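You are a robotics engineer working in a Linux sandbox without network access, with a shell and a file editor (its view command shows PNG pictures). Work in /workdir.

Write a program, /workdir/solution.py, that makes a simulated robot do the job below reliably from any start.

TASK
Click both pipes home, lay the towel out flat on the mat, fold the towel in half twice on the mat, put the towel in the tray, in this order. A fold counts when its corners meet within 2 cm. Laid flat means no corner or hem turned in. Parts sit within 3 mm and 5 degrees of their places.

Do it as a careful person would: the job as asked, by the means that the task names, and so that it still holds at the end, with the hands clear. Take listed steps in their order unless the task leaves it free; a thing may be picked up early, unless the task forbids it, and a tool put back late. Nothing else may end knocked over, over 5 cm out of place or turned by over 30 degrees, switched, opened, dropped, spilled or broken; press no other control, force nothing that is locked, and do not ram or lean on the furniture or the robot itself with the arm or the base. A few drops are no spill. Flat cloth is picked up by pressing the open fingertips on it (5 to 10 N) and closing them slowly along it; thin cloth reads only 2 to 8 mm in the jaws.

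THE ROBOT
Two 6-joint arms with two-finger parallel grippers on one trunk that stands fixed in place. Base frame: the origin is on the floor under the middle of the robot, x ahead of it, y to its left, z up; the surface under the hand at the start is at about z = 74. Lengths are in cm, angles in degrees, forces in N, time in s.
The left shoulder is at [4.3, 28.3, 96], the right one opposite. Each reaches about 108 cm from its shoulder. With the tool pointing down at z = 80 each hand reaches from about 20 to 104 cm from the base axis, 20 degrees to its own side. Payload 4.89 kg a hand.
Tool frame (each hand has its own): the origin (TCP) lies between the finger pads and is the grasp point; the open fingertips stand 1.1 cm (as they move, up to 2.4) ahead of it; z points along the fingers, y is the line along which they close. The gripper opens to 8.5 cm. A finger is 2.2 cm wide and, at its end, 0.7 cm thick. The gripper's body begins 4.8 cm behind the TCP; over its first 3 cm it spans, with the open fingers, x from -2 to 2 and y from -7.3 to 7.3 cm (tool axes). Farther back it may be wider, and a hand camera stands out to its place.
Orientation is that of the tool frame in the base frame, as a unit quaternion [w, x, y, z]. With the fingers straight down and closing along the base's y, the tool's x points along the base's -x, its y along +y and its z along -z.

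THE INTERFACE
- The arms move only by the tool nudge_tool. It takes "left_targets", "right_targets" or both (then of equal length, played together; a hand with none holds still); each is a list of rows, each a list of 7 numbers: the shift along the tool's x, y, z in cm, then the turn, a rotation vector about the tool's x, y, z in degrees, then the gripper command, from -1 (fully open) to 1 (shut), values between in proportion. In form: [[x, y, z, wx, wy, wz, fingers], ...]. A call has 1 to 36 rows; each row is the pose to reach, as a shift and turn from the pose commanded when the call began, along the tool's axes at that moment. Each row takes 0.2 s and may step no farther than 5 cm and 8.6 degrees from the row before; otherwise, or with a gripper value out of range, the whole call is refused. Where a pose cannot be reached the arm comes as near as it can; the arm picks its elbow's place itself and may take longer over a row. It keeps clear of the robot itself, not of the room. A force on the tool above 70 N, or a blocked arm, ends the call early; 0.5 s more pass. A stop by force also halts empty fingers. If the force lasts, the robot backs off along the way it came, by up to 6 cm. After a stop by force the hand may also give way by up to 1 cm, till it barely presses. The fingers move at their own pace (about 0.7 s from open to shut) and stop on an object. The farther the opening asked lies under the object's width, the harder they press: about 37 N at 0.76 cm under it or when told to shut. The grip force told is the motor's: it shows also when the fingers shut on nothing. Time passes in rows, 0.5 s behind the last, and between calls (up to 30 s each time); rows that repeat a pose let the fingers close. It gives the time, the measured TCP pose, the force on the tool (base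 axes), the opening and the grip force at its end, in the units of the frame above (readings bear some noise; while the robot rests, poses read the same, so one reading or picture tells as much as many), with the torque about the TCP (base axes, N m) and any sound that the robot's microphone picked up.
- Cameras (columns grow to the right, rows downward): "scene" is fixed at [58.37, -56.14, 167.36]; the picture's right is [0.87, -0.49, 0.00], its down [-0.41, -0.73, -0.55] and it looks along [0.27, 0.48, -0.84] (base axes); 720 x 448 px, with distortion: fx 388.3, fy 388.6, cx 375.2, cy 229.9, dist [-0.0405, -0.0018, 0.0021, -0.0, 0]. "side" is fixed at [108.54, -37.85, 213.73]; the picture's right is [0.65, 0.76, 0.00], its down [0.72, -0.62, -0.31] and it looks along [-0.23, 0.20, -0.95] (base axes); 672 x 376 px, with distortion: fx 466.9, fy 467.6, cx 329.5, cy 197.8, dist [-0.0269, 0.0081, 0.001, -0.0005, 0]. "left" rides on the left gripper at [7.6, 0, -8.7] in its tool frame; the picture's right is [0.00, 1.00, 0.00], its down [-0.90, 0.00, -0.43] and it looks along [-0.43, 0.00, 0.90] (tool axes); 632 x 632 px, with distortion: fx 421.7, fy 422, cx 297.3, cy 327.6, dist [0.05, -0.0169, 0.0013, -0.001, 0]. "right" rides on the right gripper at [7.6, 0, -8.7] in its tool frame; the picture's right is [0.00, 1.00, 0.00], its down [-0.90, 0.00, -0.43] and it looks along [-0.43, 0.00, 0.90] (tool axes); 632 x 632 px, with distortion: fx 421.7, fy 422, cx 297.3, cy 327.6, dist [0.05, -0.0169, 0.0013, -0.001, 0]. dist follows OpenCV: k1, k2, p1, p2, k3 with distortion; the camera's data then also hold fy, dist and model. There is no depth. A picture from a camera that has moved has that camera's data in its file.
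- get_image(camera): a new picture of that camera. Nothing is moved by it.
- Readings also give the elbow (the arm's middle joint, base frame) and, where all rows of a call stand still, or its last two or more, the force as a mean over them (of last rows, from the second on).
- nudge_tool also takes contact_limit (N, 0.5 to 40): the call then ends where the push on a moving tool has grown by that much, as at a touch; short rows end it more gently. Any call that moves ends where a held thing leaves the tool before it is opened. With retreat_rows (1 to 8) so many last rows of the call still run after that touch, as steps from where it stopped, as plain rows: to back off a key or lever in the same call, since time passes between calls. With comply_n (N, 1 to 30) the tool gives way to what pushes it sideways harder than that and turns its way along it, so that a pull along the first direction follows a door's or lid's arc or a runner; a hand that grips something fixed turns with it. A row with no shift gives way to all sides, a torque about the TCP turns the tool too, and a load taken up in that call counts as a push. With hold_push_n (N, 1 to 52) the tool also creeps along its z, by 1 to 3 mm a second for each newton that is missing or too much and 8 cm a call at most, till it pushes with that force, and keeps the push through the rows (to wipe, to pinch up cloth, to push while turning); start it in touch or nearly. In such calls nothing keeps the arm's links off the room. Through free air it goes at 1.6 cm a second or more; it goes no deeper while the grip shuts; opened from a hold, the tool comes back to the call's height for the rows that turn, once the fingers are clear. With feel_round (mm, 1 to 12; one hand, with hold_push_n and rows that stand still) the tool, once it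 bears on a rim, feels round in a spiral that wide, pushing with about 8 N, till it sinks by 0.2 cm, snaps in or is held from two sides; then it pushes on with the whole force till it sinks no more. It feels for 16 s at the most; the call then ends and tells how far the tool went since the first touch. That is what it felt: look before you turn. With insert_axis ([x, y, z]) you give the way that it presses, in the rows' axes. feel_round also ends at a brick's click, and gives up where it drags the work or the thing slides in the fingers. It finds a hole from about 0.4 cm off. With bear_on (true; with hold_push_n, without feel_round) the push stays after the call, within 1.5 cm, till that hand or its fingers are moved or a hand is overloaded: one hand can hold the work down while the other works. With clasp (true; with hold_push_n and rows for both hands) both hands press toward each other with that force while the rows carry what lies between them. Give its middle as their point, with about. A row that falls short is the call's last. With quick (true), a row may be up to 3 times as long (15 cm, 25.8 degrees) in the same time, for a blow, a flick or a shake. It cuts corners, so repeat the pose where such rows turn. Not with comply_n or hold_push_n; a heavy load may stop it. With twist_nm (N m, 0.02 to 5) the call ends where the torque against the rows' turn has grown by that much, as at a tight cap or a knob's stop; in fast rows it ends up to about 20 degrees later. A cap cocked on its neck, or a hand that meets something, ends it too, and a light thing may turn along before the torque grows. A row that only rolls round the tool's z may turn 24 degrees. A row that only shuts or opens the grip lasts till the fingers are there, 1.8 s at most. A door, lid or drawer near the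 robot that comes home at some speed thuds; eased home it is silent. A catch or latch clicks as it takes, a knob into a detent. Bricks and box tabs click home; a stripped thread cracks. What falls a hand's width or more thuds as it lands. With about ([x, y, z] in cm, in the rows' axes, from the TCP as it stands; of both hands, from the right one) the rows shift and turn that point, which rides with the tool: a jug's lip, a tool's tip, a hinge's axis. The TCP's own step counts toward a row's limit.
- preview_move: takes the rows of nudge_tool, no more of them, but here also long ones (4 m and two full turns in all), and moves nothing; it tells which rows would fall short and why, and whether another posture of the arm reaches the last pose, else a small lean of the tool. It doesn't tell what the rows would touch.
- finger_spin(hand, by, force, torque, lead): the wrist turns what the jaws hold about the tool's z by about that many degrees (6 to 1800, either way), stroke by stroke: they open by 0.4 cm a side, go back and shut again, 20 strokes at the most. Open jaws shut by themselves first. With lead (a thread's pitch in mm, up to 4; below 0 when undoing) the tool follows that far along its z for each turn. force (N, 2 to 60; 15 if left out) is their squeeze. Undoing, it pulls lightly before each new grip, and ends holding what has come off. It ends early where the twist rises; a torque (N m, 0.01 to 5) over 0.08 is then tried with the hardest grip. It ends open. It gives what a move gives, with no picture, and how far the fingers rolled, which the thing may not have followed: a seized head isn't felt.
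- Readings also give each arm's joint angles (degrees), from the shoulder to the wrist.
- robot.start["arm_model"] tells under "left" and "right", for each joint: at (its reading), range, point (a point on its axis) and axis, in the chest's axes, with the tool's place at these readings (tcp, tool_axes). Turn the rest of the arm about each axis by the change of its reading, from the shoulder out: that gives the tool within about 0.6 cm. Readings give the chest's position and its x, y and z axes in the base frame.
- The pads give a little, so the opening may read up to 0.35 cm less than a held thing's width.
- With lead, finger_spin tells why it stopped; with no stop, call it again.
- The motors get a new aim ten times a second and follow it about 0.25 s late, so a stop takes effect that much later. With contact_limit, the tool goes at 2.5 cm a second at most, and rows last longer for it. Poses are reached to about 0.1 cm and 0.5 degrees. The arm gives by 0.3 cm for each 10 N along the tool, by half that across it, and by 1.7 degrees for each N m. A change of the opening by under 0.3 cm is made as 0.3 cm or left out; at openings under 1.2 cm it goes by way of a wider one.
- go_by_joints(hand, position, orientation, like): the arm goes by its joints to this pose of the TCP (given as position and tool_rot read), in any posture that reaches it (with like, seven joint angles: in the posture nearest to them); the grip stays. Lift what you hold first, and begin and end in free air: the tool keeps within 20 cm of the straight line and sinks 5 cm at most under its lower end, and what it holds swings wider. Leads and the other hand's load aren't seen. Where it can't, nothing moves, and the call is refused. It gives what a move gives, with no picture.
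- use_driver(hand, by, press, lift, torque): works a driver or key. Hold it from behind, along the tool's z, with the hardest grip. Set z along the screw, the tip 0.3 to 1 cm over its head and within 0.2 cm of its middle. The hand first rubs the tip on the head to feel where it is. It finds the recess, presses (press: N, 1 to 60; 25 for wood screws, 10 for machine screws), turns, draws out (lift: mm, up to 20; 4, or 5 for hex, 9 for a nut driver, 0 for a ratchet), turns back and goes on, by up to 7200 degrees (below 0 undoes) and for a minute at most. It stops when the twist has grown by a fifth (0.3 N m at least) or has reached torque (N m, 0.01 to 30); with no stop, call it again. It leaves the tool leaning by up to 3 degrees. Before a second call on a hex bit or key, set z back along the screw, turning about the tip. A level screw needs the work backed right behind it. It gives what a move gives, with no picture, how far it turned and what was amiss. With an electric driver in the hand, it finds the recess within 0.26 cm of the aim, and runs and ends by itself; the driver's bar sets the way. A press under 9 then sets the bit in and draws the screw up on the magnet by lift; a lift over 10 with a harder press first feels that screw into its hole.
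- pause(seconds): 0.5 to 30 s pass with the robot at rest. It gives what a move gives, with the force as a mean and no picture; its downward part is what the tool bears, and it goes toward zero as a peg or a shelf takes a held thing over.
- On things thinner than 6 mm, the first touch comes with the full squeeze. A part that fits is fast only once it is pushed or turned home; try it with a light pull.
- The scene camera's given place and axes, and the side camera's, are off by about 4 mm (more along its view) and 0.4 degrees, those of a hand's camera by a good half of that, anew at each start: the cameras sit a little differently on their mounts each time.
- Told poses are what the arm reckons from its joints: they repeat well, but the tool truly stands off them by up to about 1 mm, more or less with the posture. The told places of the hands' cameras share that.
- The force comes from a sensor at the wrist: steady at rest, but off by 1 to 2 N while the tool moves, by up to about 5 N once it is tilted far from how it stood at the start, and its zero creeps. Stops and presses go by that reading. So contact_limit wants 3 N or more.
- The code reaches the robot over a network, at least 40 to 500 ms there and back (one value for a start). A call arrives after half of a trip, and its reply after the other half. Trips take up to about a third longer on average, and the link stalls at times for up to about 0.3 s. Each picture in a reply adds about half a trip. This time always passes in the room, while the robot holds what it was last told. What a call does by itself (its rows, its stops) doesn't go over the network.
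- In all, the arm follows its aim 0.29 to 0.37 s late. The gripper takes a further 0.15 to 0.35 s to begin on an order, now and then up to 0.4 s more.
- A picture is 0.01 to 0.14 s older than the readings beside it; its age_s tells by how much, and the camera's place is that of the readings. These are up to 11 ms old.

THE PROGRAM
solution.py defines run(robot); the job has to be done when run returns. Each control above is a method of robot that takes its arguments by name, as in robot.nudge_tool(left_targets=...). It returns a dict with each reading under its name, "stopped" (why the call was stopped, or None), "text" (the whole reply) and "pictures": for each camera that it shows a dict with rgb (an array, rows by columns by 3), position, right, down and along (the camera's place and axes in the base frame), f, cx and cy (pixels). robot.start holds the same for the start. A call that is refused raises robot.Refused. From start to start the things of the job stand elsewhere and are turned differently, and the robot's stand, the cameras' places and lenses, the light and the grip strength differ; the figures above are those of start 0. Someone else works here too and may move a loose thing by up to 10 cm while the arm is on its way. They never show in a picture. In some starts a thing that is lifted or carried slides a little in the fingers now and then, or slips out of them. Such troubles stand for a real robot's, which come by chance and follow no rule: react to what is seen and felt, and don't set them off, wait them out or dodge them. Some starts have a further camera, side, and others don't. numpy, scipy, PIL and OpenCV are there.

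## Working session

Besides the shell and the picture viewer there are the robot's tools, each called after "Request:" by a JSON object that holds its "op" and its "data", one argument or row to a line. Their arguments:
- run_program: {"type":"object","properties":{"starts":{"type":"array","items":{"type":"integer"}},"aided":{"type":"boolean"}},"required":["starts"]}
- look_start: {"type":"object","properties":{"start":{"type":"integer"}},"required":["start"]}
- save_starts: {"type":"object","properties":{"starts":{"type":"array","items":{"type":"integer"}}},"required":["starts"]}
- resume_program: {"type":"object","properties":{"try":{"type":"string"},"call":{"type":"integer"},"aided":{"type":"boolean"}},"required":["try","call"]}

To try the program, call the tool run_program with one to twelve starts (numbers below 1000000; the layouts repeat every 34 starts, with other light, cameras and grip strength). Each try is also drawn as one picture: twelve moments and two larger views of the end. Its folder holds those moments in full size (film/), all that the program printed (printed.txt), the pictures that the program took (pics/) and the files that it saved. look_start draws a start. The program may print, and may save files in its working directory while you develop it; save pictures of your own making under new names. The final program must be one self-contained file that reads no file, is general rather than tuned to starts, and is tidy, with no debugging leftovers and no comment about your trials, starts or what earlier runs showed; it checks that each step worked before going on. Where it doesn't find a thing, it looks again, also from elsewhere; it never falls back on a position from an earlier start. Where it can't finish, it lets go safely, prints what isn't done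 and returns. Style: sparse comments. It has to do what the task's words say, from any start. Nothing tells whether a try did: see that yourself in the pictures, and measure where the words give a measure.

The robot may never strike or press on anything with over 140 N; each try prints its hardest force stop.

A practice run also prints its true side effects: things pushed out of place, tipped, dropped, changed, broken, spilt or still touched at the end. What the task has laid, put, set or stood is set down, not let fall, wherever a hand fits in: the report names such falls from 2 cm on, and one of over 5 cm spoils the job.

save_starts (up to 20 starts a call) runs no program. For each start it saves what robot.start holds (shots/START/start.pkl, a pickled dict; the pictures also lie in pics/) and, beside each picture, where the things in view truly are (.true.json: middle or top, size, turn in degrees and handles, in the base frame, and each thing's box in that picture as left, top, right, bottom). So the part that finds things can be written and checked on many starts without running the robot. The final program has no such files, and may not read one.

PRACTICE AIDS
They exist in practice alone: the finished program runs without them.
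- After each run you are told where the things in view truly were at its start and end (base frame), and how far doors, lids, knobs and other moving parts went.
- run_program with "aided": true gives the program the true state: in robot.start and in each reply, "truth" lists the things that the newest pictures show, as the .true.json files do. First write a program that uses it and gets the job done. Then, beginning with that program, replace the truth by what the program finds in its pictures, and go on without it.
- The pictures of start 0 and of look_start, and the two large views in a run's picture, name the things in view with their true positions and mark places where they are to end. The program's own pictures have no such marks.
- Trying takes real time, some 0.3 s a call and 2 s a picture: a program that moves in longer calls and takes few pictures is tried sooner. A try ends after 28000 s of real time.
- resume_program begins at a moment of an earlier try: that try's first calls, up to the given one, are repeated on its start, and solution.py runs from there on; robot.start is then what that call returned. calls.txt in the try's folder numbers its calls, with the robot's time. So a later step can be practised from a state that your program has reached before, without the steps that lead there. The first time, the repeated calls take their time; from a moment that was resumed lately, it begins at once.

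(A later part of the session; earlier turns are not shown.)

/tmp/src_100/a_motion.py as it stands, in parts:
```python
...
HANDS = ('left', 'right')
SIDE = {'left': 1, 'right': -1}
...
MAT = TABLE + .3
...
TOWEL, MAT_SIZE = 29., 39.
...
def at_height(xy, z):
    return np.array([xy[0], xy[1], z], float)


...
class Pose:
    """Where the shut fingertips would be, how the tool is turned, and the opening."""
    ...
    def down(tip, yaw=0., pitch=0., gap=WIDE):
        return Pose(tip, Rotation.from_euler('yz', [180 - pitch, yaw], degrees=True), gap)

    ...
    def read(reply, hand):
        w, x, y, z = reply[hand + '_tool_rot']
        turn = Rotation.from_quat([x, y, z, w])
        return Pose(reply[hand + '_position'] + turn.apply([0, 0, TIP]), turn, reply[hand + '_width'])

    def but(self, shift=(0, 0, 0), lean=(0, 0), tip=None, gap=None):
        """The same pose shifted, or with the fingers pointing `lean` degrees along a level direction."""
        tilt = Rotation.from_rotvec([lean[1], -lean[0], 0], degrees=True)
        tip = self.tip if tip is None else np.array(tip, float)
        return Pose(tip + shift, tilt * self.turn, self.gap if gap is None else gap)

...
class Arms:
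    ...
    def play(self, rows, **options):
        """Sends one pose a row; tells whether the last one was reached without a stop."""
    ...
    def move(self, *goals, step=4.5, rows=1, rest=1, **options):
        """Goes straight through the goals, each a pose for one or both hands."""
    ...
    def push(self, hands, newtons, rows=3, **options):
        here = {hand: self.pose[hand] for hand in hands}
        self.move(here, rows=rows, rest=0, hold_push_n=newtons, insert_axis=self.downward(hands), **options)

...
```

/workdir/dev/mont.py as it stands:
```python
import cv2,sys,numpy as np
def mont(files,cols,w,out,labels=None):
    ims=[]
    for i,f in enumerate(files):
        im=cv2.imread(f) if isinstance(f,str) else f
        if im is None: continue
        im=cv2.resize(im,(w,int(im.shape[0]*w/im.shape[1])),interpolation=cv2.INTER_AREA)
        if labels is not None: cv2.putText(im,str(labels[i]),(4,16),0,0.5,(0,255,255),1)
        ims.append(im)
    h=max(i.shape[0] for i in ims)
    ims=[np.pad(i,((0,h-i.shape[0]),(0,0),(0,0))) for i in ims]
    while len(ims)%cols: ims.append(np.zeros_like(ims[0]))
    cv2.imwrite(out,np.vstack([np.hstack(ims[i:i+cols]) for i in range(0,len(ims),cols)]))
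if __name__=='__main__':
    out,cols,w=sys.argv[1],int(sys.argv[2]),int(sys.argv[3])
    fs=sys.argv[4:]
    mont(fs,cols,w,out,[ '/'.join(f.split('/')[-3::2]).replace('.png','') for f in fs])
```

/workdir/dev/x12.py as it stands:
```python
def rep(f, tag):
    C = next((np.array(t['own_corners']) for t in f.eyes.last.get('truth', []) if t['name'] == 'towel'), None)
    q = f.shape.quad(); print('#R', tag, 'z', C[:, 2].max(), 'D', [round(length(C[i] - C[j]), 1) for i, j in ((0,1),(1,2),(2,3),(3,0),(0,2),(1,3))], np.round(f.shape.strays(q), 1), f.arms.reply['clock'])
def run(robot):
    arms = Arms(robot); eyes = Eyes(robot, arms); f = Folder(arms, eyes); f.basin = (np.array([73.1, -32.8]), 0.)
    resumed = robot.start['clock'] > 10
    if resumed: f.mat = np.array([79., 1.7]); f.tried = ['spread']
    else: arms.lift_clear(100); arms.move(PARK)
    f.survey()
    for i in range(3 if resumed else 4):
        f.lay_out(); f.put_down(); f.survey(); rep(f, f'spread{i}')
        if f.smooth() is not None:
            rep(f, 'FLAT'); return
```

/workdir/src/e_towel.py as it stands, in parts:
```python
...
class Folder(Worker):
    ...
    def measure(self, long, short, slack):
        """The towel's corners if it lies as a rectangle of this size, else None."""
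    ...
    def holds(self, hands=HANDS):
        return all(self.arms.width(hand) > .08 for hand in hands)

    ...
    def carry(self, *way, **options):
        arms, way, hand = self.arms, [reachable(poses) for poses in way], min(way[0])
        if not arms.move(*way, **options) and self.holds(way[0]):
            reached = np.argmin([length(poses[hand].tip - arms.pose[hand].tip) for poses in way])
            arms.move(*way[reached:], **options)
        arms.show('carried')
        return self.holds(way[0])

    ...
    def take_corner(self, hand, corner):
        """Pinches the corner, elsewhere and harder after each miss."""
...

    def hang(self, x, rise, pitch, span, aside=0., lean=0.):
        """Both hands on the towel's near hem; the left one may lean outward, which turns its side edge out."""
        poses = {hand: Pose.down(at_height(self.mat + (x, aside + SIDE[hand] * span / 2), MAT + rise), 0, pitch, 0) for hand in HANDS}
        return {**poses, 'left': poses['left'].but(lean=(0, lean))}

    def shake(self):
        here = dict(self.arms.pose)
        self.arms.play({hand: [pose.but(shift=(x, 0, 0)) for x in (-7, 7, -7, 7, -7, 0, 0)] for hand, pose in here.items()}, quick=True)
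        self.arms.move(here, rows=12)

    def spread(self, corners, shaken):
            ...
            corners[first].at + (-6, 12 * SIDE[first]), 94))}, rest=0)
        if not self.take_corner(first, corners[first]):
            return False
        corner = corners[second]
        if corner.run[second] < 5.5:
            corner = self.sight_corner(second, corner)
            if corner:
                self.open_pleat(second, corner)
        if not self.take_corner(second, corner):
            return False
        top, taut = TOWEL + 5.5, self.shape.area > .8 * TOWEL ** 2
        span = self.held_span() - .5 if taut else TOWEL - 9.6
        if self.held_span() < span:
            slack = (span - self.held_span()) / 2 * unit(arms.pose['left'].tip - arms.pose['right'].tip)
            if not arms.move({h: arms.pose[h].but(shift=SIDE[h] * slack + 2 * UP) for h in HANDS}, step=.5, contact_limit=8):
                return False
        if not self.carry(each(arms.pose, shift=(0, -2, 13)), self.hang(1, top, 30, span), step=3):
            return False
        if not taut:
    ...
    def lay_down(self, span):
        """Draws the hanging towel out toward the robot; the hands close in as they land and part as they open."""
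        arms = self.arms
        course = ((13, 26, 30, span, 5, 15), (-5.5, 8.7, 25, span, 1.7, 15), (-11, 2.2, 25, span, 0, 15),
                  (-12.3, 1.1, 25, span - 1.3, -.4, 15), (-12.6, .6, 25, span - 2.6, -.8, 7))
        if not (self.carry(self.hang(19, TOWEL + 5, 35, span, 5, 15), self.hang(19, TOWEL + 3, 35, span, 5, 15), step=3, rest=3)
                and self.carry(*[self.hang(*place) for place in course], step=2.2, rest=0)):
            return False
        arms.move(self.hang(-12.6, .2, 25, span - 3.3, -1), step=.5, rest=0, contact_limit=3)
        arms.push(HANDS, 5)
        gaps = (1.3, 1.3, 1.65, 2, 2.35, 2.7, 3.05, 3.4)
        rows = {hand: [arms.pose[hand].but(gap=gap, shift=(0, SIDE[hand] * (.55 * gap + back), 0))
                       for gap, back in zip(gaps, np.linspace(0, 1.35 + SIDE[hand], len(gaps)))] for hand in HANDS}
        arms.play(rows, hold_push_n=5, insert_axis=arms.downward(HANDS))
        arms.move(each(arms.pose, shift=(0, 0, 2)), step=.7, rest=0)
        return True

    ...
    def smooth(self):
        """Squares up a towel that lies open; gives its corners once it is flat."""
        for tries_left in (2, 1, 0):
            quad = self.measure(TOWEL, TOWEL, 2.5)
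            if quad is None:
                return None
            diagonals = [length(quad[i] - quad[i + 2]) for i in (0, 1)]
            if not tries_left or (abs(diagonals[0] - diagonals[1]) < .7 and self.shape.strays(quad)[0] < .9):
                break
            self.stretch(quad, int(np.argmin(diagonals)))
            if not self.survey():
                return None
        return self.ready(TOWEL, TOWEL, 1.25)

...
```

Request:
{"op": "run_program", "data": {
  "starts": [174,175,177,167,155,147,165,159,151,171,172,157],
  "aided": true
}}

```text
start 174: the program ran to its end; ended at 98 s after 50 calls; force stops 0; side effects: none; picture: runs/108_start174/film.png
truly, at the start (base frame, cm): overflow pipe middle [94.6, -25.7, 76.6], turned 178.0 degrees; overflow pipe middle [94.4, -32.7, 76.6], turned 178.0 degrees; towel middle [77.6, 34.7, 75.7], its own corners [[74.4, 43.0, 74.1], [81.9, 38.4, 74.1], [79.9, 20.9, 74.5], [66.4, 36.3, 74.2]], 32% lying open; mat top [79.0, 1.7, 74.3], turned -90.0 degrees; wet tray top [73.1, -32.8, 74.4], turned -90.0 degrees; tray middle [76.0, -32.8, 75.4], turned -90.0 degrees; pipe holder middle [94.5, -29.2, 74.8], turned -92.0 degrees
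truly, at the end (base frame, cm): overflow pipe middle [94.6, -25.7, 76.6], turned 178.0 degrees; overflow pipe middle [94.4, -32.7, 76.6], turned 178.0 degrees; towel middle [77.8, 2.3, 74.4], its own corners [[91.4, 18.4, 74.7], [93.8, -10.9, 74.6], [64.2, -13.2, 74.4], [61.8, 15.8, 74.5]], 100% lying open; mat top [79.0, 1.7, 74.3], turned -90.0 degrees; wet tray top [73.1, -32.8, 74.4], turned -90.0 degrees

start 175: the program ran to its end; ended at 92 s after 49 calls; force stops 0; side effects: none; picture: runs/108_start175/film.png
truly, at the start (base frame, cm): overflow pipe middle [94.8, -26.8, 76.6], turned 176.0 degrees; overflow pipe middle [94.4, -33.8, 76.6], turned 176.0 degrees; towel middle [77.6, 34.7, 75.7], its own corners [[74.4, 43.0, 74.1], [81.9, 38.4, 74.1], [79.9, 20.9, 74.5], [66.4, 36.4, 74.2]], 32% lying open; mat top [79.0, 1.7, 74.3], turned -90.0 degrees; wet tray top [73.2, -32.8, 74.4], turned -90.0 degrees; tray middle [76.0, -32.8, 75.4], turned -90.0 degrees
truly, at the end (base frame, cm): overflow pipe middle [94.8, -26.8, 76.6], turned 176.0 degrees; overflow pipe middle [94.4, -33.8, 76.6], turned 176.0 degrees; towel middle [79.0, 2.5, 74.4], its own corners [[92.5, 18.7, 74.7], [95.0, -10.7, 74.5], [65.3, -13.4, 74.5], [62.9, 15.8, 74.5]], 100% lying open; mat top [79.0, 1.7, 74.3], turned -90.0 degrees; wet tray top [73.2, -32.8, 74.4], turned -90.0 degrees

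start 177: the program ran to its end; ended at 96 s after 49 calls; force stops 0; side effects: none; picture: runs/108_start177/film.png
truly, at the start (base frame, cm): overflow pipe middle [95.0, -28.1, 76.6], turned 178.0 degrees; overflow pipe middle [94.8, -35.1, 76.6], turned 178.0 degrees; towel middle [77.6, 34.7, 75.7], its own corners [[74.4, 43.0, 74.1], [81.9, 38.4, 74.1], [79.9, 20.9, 74.5], [66.4, 36.3, 74.2]], 32% lying open; mat top [79.0, 1.7, 74.3], turned -90.0 degrees; wet tray top [73.1, -32.8, 74.4], turned -90.0 degrees; tray middle [76.0, -32.8, 75.4], turned -90.0 degrees; pipe holder middle [94.9, -31.6, 74.8], turned -92.0 degrees
truly, at the end (base frame, cm): overflow pipe middle [95.0, -28.1, 76.6], turned 178.0 degrees; overflow pipe middle [94.8, -35.1, 76.6], turned 178.0 degrees; towel middle [78.9, 1.9, 74.4], its own corners [[93.5, 17.0, 74.8], [93.9, -11.9, 74.4], [64.2, -13.1, 74.6], [64.1, 16.3, 74.4]], 98% lying open; mat top [79.0, 1.7, 74.3], turned -90.0 degrees; wet tray top [73.1, -32.8, 74.4], turned -90.0 degrees

start 167: the program ran to its end; ended at 225 s after 117 calls; force stops 0; side effects: none; picture: runs/108_start167/film.png
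truly, at the start (base frame, cm): overflow pipe middle [95.2, -25.7, 76.6], turned 171.0 degrees; overflow pipe middle [94.2, -32.6, 76.6], turned 171.0 degrees; towel middle [77.6, 34.7, 75.7], its own corners [[74.4, 43.0, 74.1], [81.9, 38.4, 74.1], [79.9, 20.9, 74.5], [66.4, 36.3, 74.2]], 32% lying open; mat top [79.0, 1.7, 74.3], turned -90.0 degrees; wet tray top [73.1, -32.8, 74.4], turned -90.0 degrees
truly, at the end (base frame, cm): overflow pipe middle [95.2, -25.7, 76.6], turned 171.0 degrees; overflow pipe middle [94.2, -32.6, 76.6], turned 171.0 degrees; towel middle [77.8, 2.2, 74.4], its own corners [[91.6, 18.0, 74.8], [93.3, -11.7, 74.7], [64.2, -13.1, 74.6], [62.3, 16.0, 74.7]], 100% lying open; mat top [79.0, 1.7, 74.3], turned -90.0 degrees; wet tray top [73.1, -32.8, 74.4], turned -90.0 degrees

start 155: the program ran to its end; ended at 117 s after 59 calls; force stops 0; side effects: none; picture: runs/108_start155/film.png
truly, at the start (base frame, cm): overflow pipe middle [94.8, -23.2, 76.6], turned -174.0 degrees; overflow pipe middle [95.6, -30.2, 76.6], turned -174.0 degrees; towel middle [77.6, 34.7, 75.7], its own corners [[74.4, 43.0, 74.1], [81.9, 38.4, 74.1], [79.9, 20.9, 74.5], [66.4, 36.3, 74.2]], 32% lying open; mat top [79.0, 1.7, 74.3], turned -90.0 degrees; wet tray top [73.1, -32.8, 74.4], turned -90.0 degrees
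truly, at the end (base frame, cm): overflow pipe middle [94.8, -23.2, 76.6], turned -174.0 degrees; overflow pipe middle [95.6, -30.2, 76.6], turned -174.0 degrees; towel middle [78.1, 4.1, 74.4], its own corners [[92.8, 19.2, 74.7], [92.9, -10.3, 74.4], [63.1, -10.9, 74.4], [63.1, 18.6, 74.4]], 100% lying open; mat top [79.0, 1.7, 74.3], turned -90.0 degrees; wet tray top [73.1, -32.8, 74.4], turned -90.0 degrees

start 147: the program ran to its end; ended at 103 s after 50 calls; force stops 0; side effects: none; picture: runs/108_start147/film.png
truly, at the start (base frame, cm): overflow pipe middle [95.5, -29.3, 76.6], turned -178.0 degrees; overflow pipe middle [95.7, -36.3, 76.6], turned -178.0 degrees; towel middle [77.6, 34.7, 75.7], its own corners [[74.4, 43.0, 74.1], [81.9, 38.4, 74.1], [79.9, 20.9, 74.5], [66.4, 36.3, 74.2]], 32% lying open; mat top [79.0, 1.7, 74.3], turned -90.0 degrees; wet tray top [73.1, -32.8, 74.4], turned -90.0 degrees; tray middle [76.0, -32.8, 75.4], turned -90.0 degrees
truly, at the end (base frame, cm): overflow pipe middle [95.5, -29.3, 76.6], turned -178.0 degrees; overflow pipe middle [95.7, -36.3, 76.6], turned -178.0 degrees; towel middle [78.3, 2.6, 74.4], its own corners [[92.2, 18.4, 74.7], [93.9, -10.8, 74.4], [64.4, -12.8, 74.4], [62.5, 16.4, 74.5]], 100% lying open; mat top [79.0, 1.7, 74.3], turned -90.0 degrees; wet tray top [73.1, -32.8, 74.4], turned -90.0 degrees

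start 165: the program did not end by itself; ended at 272 s after 111 calls; force stops 0; side effects: wick is still touched; picture: runs/108_start165/film.png
truly, at the start (base frame, cm): overflow pipe middle [94.7, -25.6, 76.6], turned -178.0 degrees; overflow pipe middle [94.9, -32.6, 76.6], turned -178.0 degrees; towel middle [77.6, 34.7, 75.7], its own corners [[74.4, 43.0, 74.1], [81.9, 38.4, 74.1], [79.9, 20.9, 74.5], [66.4, 36.4, 74.2]], 32% lying open; mat top [79.0, 1.7, 74.3], turned -90.0 degrees; wet tray top [73.2, -32.8, 74.4], turned -90.0 degrees; tray middle [76.0, -32.8, 75.4], turned -90.0 degrees; pipe holder middle [94.8, -29.1, 74.8], turned -88.0 degrees
truly, at the end (base frame, cm): overflow pipe middle [94.7, -25.6, 76.6], turned -178.0 degrees; overflow pipe middle [94.9, -32.6, 76.6], turned -178.0 degrees; towel middle [77.9, 1.1, 74.7], its own corners [[93.6, 14.8, 74.8], [88.1, -13.6, 74.6], [63.0, -8.9, 74.3], [66.4, 13.8, 74.5]], 84% lying open; mat top [79.0, 1.7, 74.3], turned -90.0 degrees; wet tray top [73.2, -32.8, 74.4], turned -90.0 degrees; tray middle [76.0, -32.8, 75.4], turned -90.0 degrees; pipe holder middle [94.8, -29.1, 74.8], turned -88.0 degrees
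WATCHDOG

start 159: the program ran to its end; ended at 99 s after 50 calls; force stops 0; side effects: none; picture: runs/108_start159/film.png
truly, at the start (base frame, cm): overflow pipe middle [96.9, -27.3, 76.6], turned 174.0 degrees; overflow pipe middle [96.2, -34.2, 76.6], turned 174.0 degrees; towel middle [77.6, 34.7, 75.7], its own corners [[74.4, 43.0, 74.1], [81.9, 38.4, 74.1], [79.9, 20.9, 74.5], [66.4, 36.3, 74.2]], 32% lying open; mat top [79.0, 1.7, 74.3], turned -90.0 degrees; wet tray top [73.1, -32.8, 74.4], turned -90.0 degrees; tray middle [76.0, -32.8, 75.4], turned -90.0 degrees; pipe holder middle [96.5, -30.8, 74.8], turned -96.0 degrees
truly, at the end (base frame, cm): overflow pipe middle [96.9, -27.3, 76.6], turned 174.0 degrees; overflow pipe middle [96.2, -34.2, 76.6], turned 174.0 degrees; towel middle [77.9, 2.1, 74.4], its own corners [[92.2, 17.8, 74.7], [93.2, -11.4, 75.0], [63.7, -13.2, 74.4], [62.6, 16.1, 74.5]], 99% lying open; mat top [79.0, 1.7, 74.3], turned -90.0 degrees; wet tray top [73.1, -32.8, 74.4], turned -90.0 degrees

start 151: the program ran to its end; ended at 106 s after 49 calls; force stops 0; side effects: none; picture: runs/108_start151/film.png
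truly, at the start (base frame, cm): overflow pipe middle [97.0, -29.1, 76.6], turned 174.0 degrees; overflow pipe middle [96.2, -36.0, 76.6], turned 174.0 degrees; towel middle [77.6, 34.7, 75.7], its own corners [[74.4, 43.0, 74.1], [81.9, 38.4, 74.1], [79.9, 20.9, 74.5], [66.4, 36.3, 74.2]], 32% lying open; mat top [79.0, 1.7, 74.3], turned -90.0 degrees; wet tray top [73.1, -32.8, 74.4], turned -90.0 degrees
truly, at the end (base frame, cm): overflow pipe middle [97.0, -29.1, 76.6], turned 174.0 degrees; overflow pipe middle [96.2, -36.0, 76.6], turned 174.0 degrees; towel middle [78.2, 2.2, 74.4], its own corners [[92.6, 17.6, 74.7], [93.5, -11.4, 74.4], [63.9, -12.8, 74.4], [63.2, 16.6, 74.4]], 100% lying open; mat top [79.0, 1.7, 74.3], turned -90.0 degrees; wet tray top [73.1, -32.8, 74.4], turned -90.0 degrees

start 171: the program ran to its end; ended at 101 s after 50 calls; force stops 0; side effects: none; picture: runs/108_start171/film.png
truly, at the start (base frame, cm): overflow pipe middle [95.9, -28.2, 76.6], turned 179.0 degrees; overflow pipe middle [95.7, -35.2, 76.6], turned 179.0 degrees; towel middle [77.6, 34.7, 75.7], its own corners [[74.4, 43.0, 74.1], [81.9, 38.4, 74.1], [79.9, 20.9, 74.5], [66.4, 36.4, 74.2]], 32% lying open; mat top [79.0, 1.7, 74.3], turned -90.0 degrees; wet tray top [73.2, -32.8, 74.4], turned -90.0 degrees; tray middle [76.0, -32.8, 75.4], turned -90.0 degrees
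truly, at the end (base frame, cm): overflow pipe middle [95.9, -28.2, 76.6], turned 179.0 degrees; overflow pipe middle [95.7, -35.2, 76.6], turned 179.0 degrees; towel middle [78.5, 2.3, 74.4], its own corners [[92.7, 18.0, 74.8], [94.0, -10.9, 74.9], [64.5, -13.4, 74.4], [63.2, 16.3, 74.4]], 100% lying open; mat top [79.0, 1.7, 74.3], turned -90.0 degrees; wet tray top [73.2, -32.8, 74.4], turned -90.0 degrees

start 172: the program ran to its end; ended at 100 s after 49 calls; force stops 0; side effects: none; picture: runs/108_start172/film.png
truly, at the start (base frame, cm): overflow pipe middle [96.7, -25.8, 76.6], turned 174.0 degrees; overflow pipe middle [96.0, -32.8, 76.6], turned 174.0 degrees; towel middle [77.6, 34.7, 75.7], its own corners [[74.4, 43.0, 74.1], [81.9, 38.4, 74.1], [79.9, 20.9, 74.5], [66.4, 36.3, 74.2]], 32% lying open; mat top [79.0, 1.7, 74.3], turned -90.0 degrees; wet tray top [73.1, -32.8, 74.4], turned -90.0 degrees; tray middle [76.0, -32.8, 75.4], turned -90.0 degrees
truly, at the end (base frame, cm): overflow pipe middle [96.7, -25.8, 76.6], turned 174.0 degrees; overflow pipe middle [96.0, -32.8, 76.6], turned 174.0 degrees; towel middle [79.2, 2.4, 74.4], its own corners [[92.6, 18.6, 74.7], [95.2, -10.8, 74.4], [65.6, -13.6, 74.5], [63.0, 15.8, 74.4]], 100% lying open; mat top [79.0, 1.7, 74.3], turned -90.0 degrees; wet tray top [73.1, -32.8, 74.4], turned -90.0 degrees

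start 157: the program did not end by itself; ended at 253 s after 117 calls; force stops 0; side effects: wick is still touched; picture: runs/108_start157/film.png
truly, at the start (base frame, cm): overflow pipe middle [96.7, -26.7, 76.6], turned 170.0 degrees; overflow pipe middle [95.5, -33.6, 76.6], turned 170.0 degrees; towel middle [77.6, 34.7, 75.7], its own corners [[74.4, 43.0, 74.1], [81.9, 38.4, 74.1], [79.9, 20.9, 74.5], [66.4, 36.3, 74.2]], 32% lying open; mat top [79.0, 1.7, 74.3], turned -90.0 degrees; wet tray top [73.1, -32.8, 74.4], turned -90.0 degrees
truly, at the end (base frame, cm): overflow pipe middle [96.7, -26.7, 76.6], turned 170.0 degrees; overflow pipe middle [95.5, -33.6, 76.6], turned 170.0 degrees; towel middle [72.5, -1.3, 74.9], its own corners [[90.5, 1.4, 74.6], [70.8, -10.3, 74.4], [77.4, -6.5, 74.6], [65.3, 16.9, 74.4]], 60% lying open; mat top [79.0, 1.7, 74.3], turned -90.0 degrees; wet tray top [73.1, -32.8, 74.4], turned -90.0 degrees; tray middle [76.0, -32.8, 75.4], turned -90.0 degrees; pipe holder middle [96.1, -30.2, 74.8], turned -100.0 degrees; leaflet middle [116.1, -30.7, 87.3], turned -94.0 degrees
WATCHDOG
```

```bash
cd /workdir; for d in runs/108_start*; do echo "== $d $(grep -E '^span|^grip.* [1-9]' $d/log.txt | tr '\n' ' ')"; grep -hE "#R|NOT ARR|Error" $d/log.txt $d/printed.txt| cut -c1-140; done
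```

```text
== runs/108_start147 span 22.1 
#R spread0 z 74.7 D [28.0, 29.2, 28.9, 29.2, 41.8, 39.7] [0.7 0.4] 85.4
#R FLAT z 74.7 D [29.3, 29.6, 29.3, 29.8, 41.8, 41.5] [0.6 0.3] 102.3
== runs/108_start151 span 23.2 
#R spread0 z 74.7 D [28.3, 29.2, 28.9, 28.5, 41.7, 39.5] [0.7 0.5] 90.3
#R FLAT z 74.7 D [29.0, 29.6, 29.4, 29.4, 41.8, 41.3] [0.5 0.3] 105.7
== runs/108_start155 span 22.1 
#R spread0 z 74.7 D [28.3, 29.5, 27.2, 28.9, 42.2, 38.3] [1.5 0.3] 87.0
#R FLAT z 74.7 D [29.5, 29.8, 29.5, 29.7, 42.3, 41.5] [0.4 0.3] 116.7
== runs/108_start157 span 25.6 span 25.6 
#R spread0 z 76.0 D [8.0, 8.8, 24.3, 28.1, 4.6, 31.6] [6.9 0.9] 81.1
#R spread1 z 74.7 D [28.9, 12.4, 26.2, 23.4, 17.0, 36.4] [2.6 3. ] 155.8
#R spread2 z 74.8 D [23.6, 7.9, 26.5, 29.6, 15.8, 28.1] [3.  1.8] 236.3
== runs/108_start159 span 21.0 
#R spread0 z 75.1 D [28.3, 29.1, 28.8, 29.1, 42.0, 39.5] [0.5 0.5] 83.8
#R FLAT z 75.0 D [29.2, 29.6, 29.3, 29.6, 42.1, 41.1] [0.2 0.3] 98.5
== runs/108_start165 span 23.3 grip right 1 span 19.7 grip right 2 span 20.3 grip right 3 
#R spread0 z 74.7 D [28.7, 28.5, 25.7, 28.9, 40.5, 38.5] [0.8 1.2] 88.3
#R spread1 z 75.5 D [23.6, 23.9, 26.1, 29.4, 39.0, 33.4] [1.7 1.6] 160.6
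#R spread2 z 74.8 D [28.5, 25.9, 25.1, 28.6, 39.9, 36.4] [2.6 3.3] 235.5
== runs/108_start167 span 22.3 span 22.7 grip right 2 span 21.0 
#R spread0 z 74.8 D [28.7, 29.3, 29.1, 26.6, 40.8, 39.6] [1.5 2.2] 77.4
#R spread1 z 75.0 D [29.3, 28.6, 27.0, 28.8, 41.1, 39.3] [0.7 1.1] 140.3
#R spread2 z 74.8 D [29.3, 27.0, 28.2, 27.9, 41.1, 38.4] [1.1 1.5] 196.3
#R FLAT z 74.8 D [29.7, 29.1, 29.2, 29.4, 41.4, 41.6] [0.4 0.2] 225.4
== runs/108_start171 span 22.1 
#R spread0 z 74.8 D [28.2, 29.0, 29.4, 28.8, 42.1, 39.4] [0.6 0.3] 84.3
#R FLAT z 74.9 D [28.9, 29.6, 29.7, 29.6, 42.2, 41.1] [0.4 0.4] 100.8
== runs/108_start172 span 20.8 
#R spread0 z 74.7 D [28.6, 29.5, 28.7, 29.0, 42.0, 39.8] [0.5 0.4] 85.6
#R FLAT z 74.7 D [29.5, 29.7, 29.5, 29.7, 42.0, 41.8] [0.5 0.3] 100.1
== runs/108_start174 span 22.2 
#R spread0 z 74.7 D [28.1, 29.0, 28.5, 29.3, 41.6, 39.6] [0.5 0.6] 82.0
#R FLAT z 74.7 D [29.4, 29.7, 29.1, 29.7, 41.7, 41.7] [0.4 0.2] 98.2
== runs/108_start175 span 20.6 
#R spread0 z 74.7 D [28.9, 29.6, 28.5, 28.5, 42.0, 39.6] [0.5 0.4] 78.4
#R FLAT z 74.7 D [29.5, 29.8, 29.3, 29.7, 42.1, 41.6] [0.4 0.3] 91.9
== runs/108_start177 span 22.4 
#R spread0 z 74.8 D [28.5, 29.5, 29.0, 28.7, 42.0, 39.8] [0.8 0.8] 80.3
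#R FLAT z 74.8 D [28.9, 29.7, 29.4, 29.4, 42.0, 41.0] [0.4 0.5] 95.5
```

```bash
cd /workdir && grep -E "corner|^pinched|^taut|lay out|pair|^measure" runs/108_start157/log.txt | head -16 | cut -c1-190; echo; grep -E "corner|^pinched|^taut|lay out|^measure" runs/108_start165/log.txt | head -24 | cut -c1-190; python3 dev/mont.py dev/m.png 7 270 $(ls runs/108_start157/pics/*.png | grep -v 000_ | head -7) $(ls runs/108_start165/pics/*.png | grep -v 000_ | tail -n +6| head -14) $(ls runs/108_start167/pics/*.png | grep -v 000_ | tail -n +6| head -7)
```

```text
   pair [80.  20.9] [80.8 44.8] hem 29 wind 268 doubt 3 22 rank 10
   pair [80.  20.9] [74.5 42.8] hem 36 wind 330 doubt 3 8 rank -1
   pair [66.5 36.3] [80.  20.9] hem 24 wind 125 doubt 1 3 rank 34
# lay out 0 rank 31.0 area 273 across [ 8. 23.]
 corner right [80.  20.9] (array([80. , 20.6]), 85, {'left': np.float64(12.3), 'right': np.float64(9.4)})
pinched t 27.8 | r [77.74, 22.72, 75.83] F[-0.9, -0.2, -0.5] w0.29  
 corner left [66.5 36.3] (array([66.5, 36.4]), 26, {'left': np.float64(4.0), 'right': np.float64(10.4)})
taut t 40.8 | l [68.1, 36.1, 74.14] F[0.3, -1.0, 6.9] w0.0 | r [77.66, 12.66, 77.95] F[-0.6, -0.2, -0.2] w0.0  stopped in row 14 (right hand): the force on the tool changed by as much as was
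 corner left [66.5 36.4] (array([66.4, 36.7]), 20, {'left': np.float64(14.5), 'right': np.float64(11.700000000000001)})
pinched t 55.6 | l [68.72, 34.87, 75.89] F[1.1, 1.6, 0.0] w0.16 | r [76.9, 14.53, 76.52] F[-0.7, -0.2, 0.3] w0.0  
measure [[74.5, 27.1], [65.5, 2.6], [81.6, -6.5], [80.0, 28.2]] sides [26.2 18.5 34.7  5.6] diag 34.4 29.4 strays [6.9 0.9] area 307
   pair [82.2  0.7] [76.  28.3] hem 31 wind 85 doubt 1 11 rank 20
   pair [76.  28.3] [65.5  3. ] hem 28 wind 9 doubt 11 7 rank 31
# lay out 1 rank 30.0 area 307 across [ 4. 31.]
 corner left [76.  28.3] (array([79. , 28.4]), -68, {'left': np.float64(4.0), 'right': np.float64(8.4)})
 corner left [79.  28.4] (array([79. , 28.5]), -68, {'left': np.float64(4.5), 'right': np.float64(8.3)})

# lay out 0 rank 30.0 area 277 across [10. 22.]
 corner right [80.  21.1] (array([80. , 20.9]), 85, {'left': np.float64(12.100000000000001), 'right': np.float64(9.200000000000001)})
pinched t 29.8 | r [77.7, 22.98, 75.89] F[-0.7, 1.3, 0.3] w0.16  
 corner left [66.5 36.6] (array([66.4, 36.5]), 27, {'left': np.float64(3.8000000000000003), 'right': np.float64(10.700000000000001)})
taut t 44.3 | l [67.99, 36.09, 74.14] F[1.9, -1.8, 6.2] w0.0 | r [77.79, 12.04, 77.97] F[-1.1, 2.5, 0.3] w0.16  stopped in row 15 (right hand): the force on the tool changed by as much as wa
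 corner left [66.4 36.5] (array([66.6, 36.4]), 26, {'left': np.float64(14.100000000000001), 'right': np.float64(11.9)})
pinched t 60.2 | l [68.91, 34.79, 75.83] F[0.7, 0.2, 0.5] w0.16 | r [76.97, 13.94, 76.53] F[-1.0, 1.4, 0.5] w0.16  
measure [[63.6, 16.6], [64.6, -9.3], [92.0, -10.6], [92.9, 18.3]] sides [26.  27.5 28.9 29.4] diag 39.4 39.6 strays [0.8 1.2] area 776
# lay out 1 rank inf area 776 across [28. 29.]
 corner left [64.1 16. ] (array([64.4, 16.1]), 12, {'left': np.float64(14.8), 'right': 29.0})
pinched t 110.7 | l [66.01, 13.99, 76.14] F[0.5, 0.0, -0.3] w0.16  
 corner right [ 64.1 -10.4] None
pinched t 128.6 | l [65.96, 13.78, 76.15] F[0.7, -5.9, -0.3] w0.16 | r [65.97, -6.22, 76.01] F[0.5, 5.3, -1.8] w0.28  
measure [[63.3, 14.4], [64.4, -12.9], [91.8, -6.3], [93.1, 15.7]] sides [27.3 28.2 22.  29.8] diag 35.2 40.5 strays [1.7 1.6] area 697
# lay out 2 rank inf area 697 across [27. 29.]
 corner right [ 65.7 -13.2] (array([ 66. , -13.4]), 26, {'left': np.float64(15.600000000000001), 'right': np.float64(5.5)})
pinched t 183.9 | r [66.27, -10.11, 76.18] F[0.3, 0.4, -1.6] w0.2  
 corner left [63.6 13.8] (array([63.1, 12.9]), 5, {'left': np.float64(13.700000000000001), 'right': 29.0})
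pinched t 203.5 | l [64.8, 10.6, 76.11] F[0.5, -1.4, -0.2] w0.16 | r [66.24, -10.07, 76.19] F[0.3, 1.6, -1.2] w0.2  
measure [[64.2, 15.0], [64.2, -8.0], [91.7, -11.8], [93.7, 15.1]] sides [23.  27.8 27.  29.5] diag 38.4 37.5 strays [2.6 3.3] area 711
# lay out 3 rank inf area 711 across [30. 26.]
 corner left [65.  14.5] (array([65.4, 14.7]), -6, {'left': np.float64(14.4), 'right': np.float64(3.7)})
pinched t 253.7 | l [66.25, 12.38, 76.07] F[0.1, -0.4, 0.0] w0.12  
 corner right [ 63.3 -11.2] None
```

View /workdir/dev/m.png

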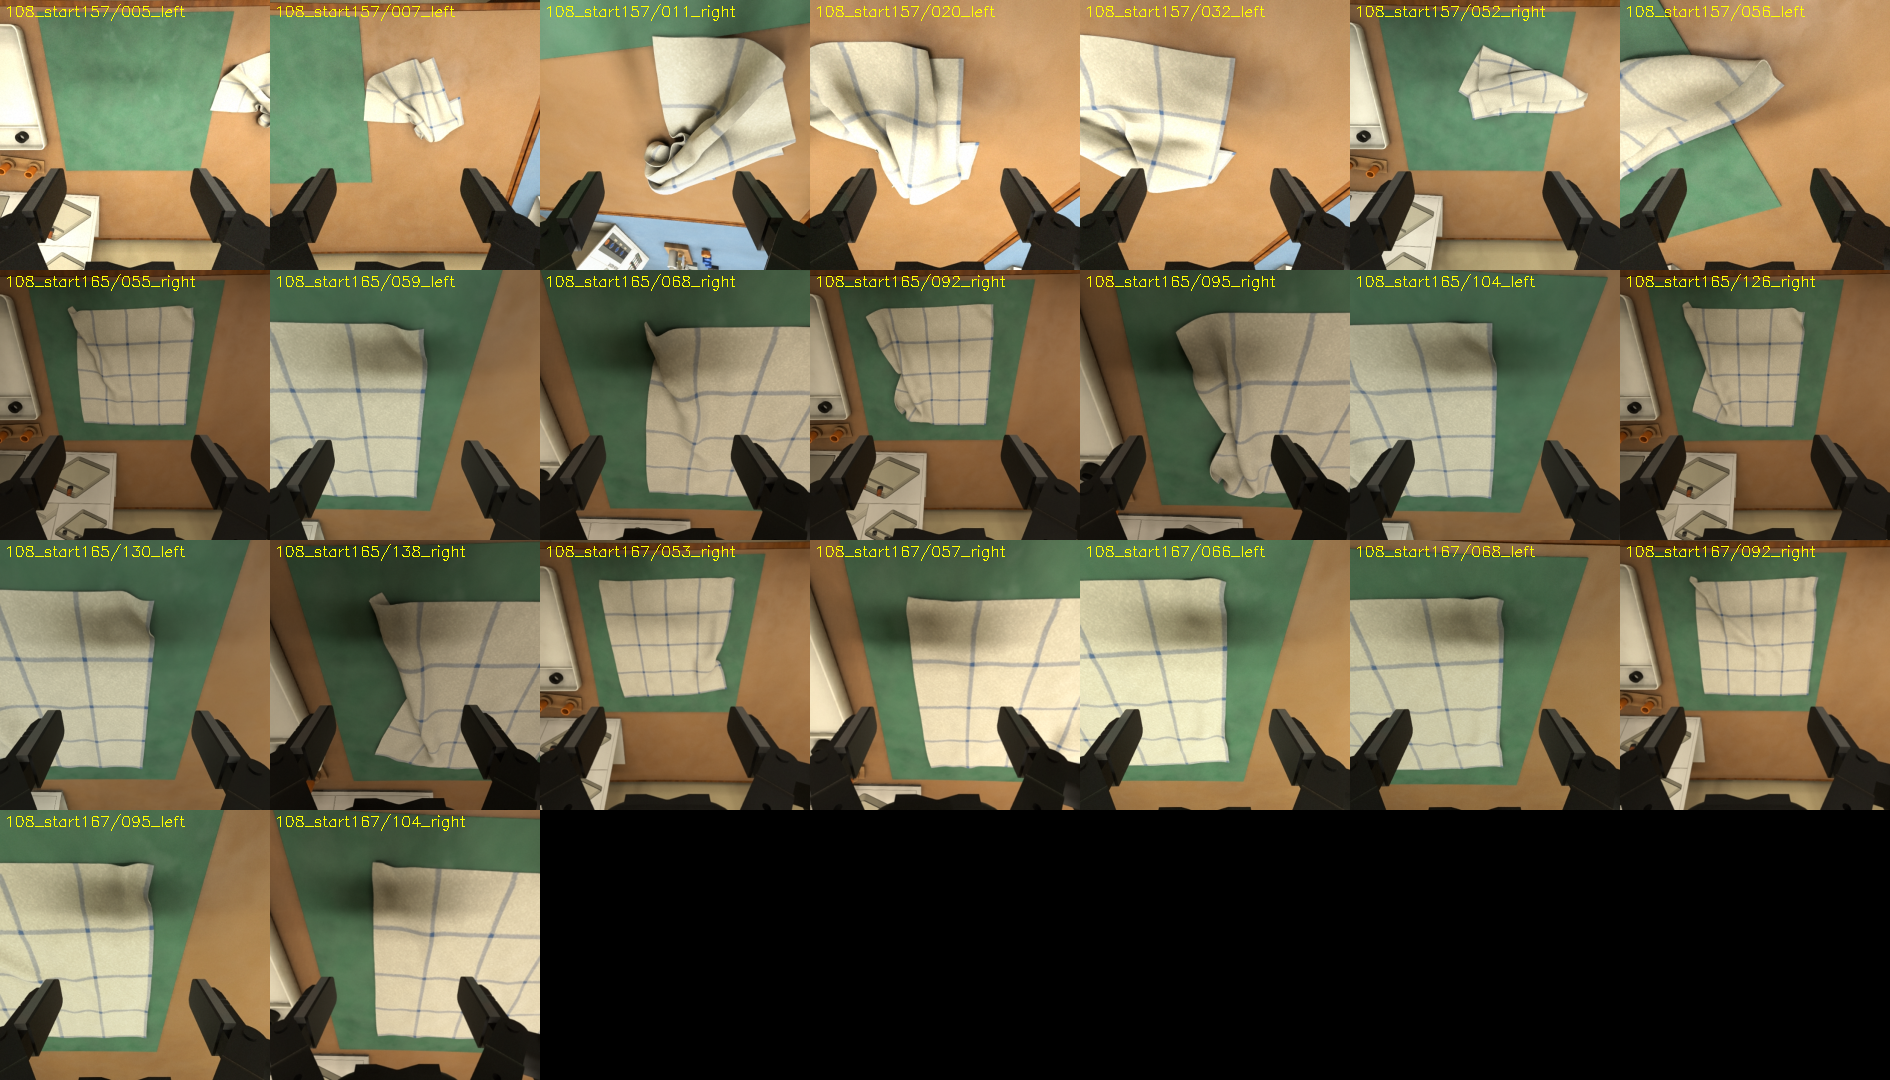

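```bash
cd /workdir && python3 - <<'E'
p='src/e_towel.py'
s=open(p).read()
old=s[s.index("    def hang(self"):s.index("    def shake(self)")]
s=s.replace(old,'''    def hang(self, x, rise, pitch, span, splay=0.):
        """Both hands on the towel's near hem. Fingers that point apart turn its side edges outward."""
        return {hand: Pose.down(at_height(self.mat + (x, SIDE[hand] * span / 2), MAT + rise), 0, pitch, 0).but(lean=(0, SIDE[hand] * splay))
                for hand in HANDS}

''')
old=s[s.index("        course = ((13, 26, 30, span"):s.index("        arms.play(rows, hold_push_n=5")]
s=s.replace(old,'''        course = ((13, 26, 30, span, 13), (-5.5, 8.7, 25, span, 13), (-11, 2.2, 25, span, 13),
                  (-12.3, 1.1, 25, span - 1.6, 10), (-12.6, .6, 25, span - 3.2, 5))
        if not (self.carry(self.hang(19, TOWEL + 5, 35, span, 13), self.hang(19, TOWEL + 3, 35, span, 13), step=3, rest=3)
                and self.carry(*[self.hang(*place) for place in course], step=2.2, rest=0)):
            return False
        arms.move(self.hang(-12.6, .2, 25, span - 4), step=.5, rest=0, contact_limit=3)
        arms.push(HANDS, 5)
        gaps = (1.3, 1.3, 1.65, 2, 2.35, 2.7, 3.05, 3.4)
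        rows = {hand: [arms.pose[hand].but(gap=gap, shift=(0, SIDE[hand] * (.55 * gap + back), 0))
                       for gap, back in zip(gaps, np.linspace(0, 1.7, len(gaps)))] for hand in HANDS}
''')
s=s.replace("""        if not self.take_corner(second, corner):
            return False
""","""        if not (self.holds([first]) and self.take_corner(second, corner) and self.holds()):
            return False
""")
s=s.replace("""        for tries_left in (2, 1, 0):
            quad = self.measure(TOWEL, TOWEL, 2.5)""","""        for tries_left in (3, 2, 1, 0):
            quad = self.measure(TOWEL, TOWEL, 3.3)""")
open(p,'w').write(s)
E
sed -i 's/range(3 if resumed else 4)/range(3 if resumed else 2)/' dev/x12.py; dev/mk.sh 400 src/[a-y]_*.py dev/hook.py dev/x_common.py dev/x12.py
```

```text
(no output)
```

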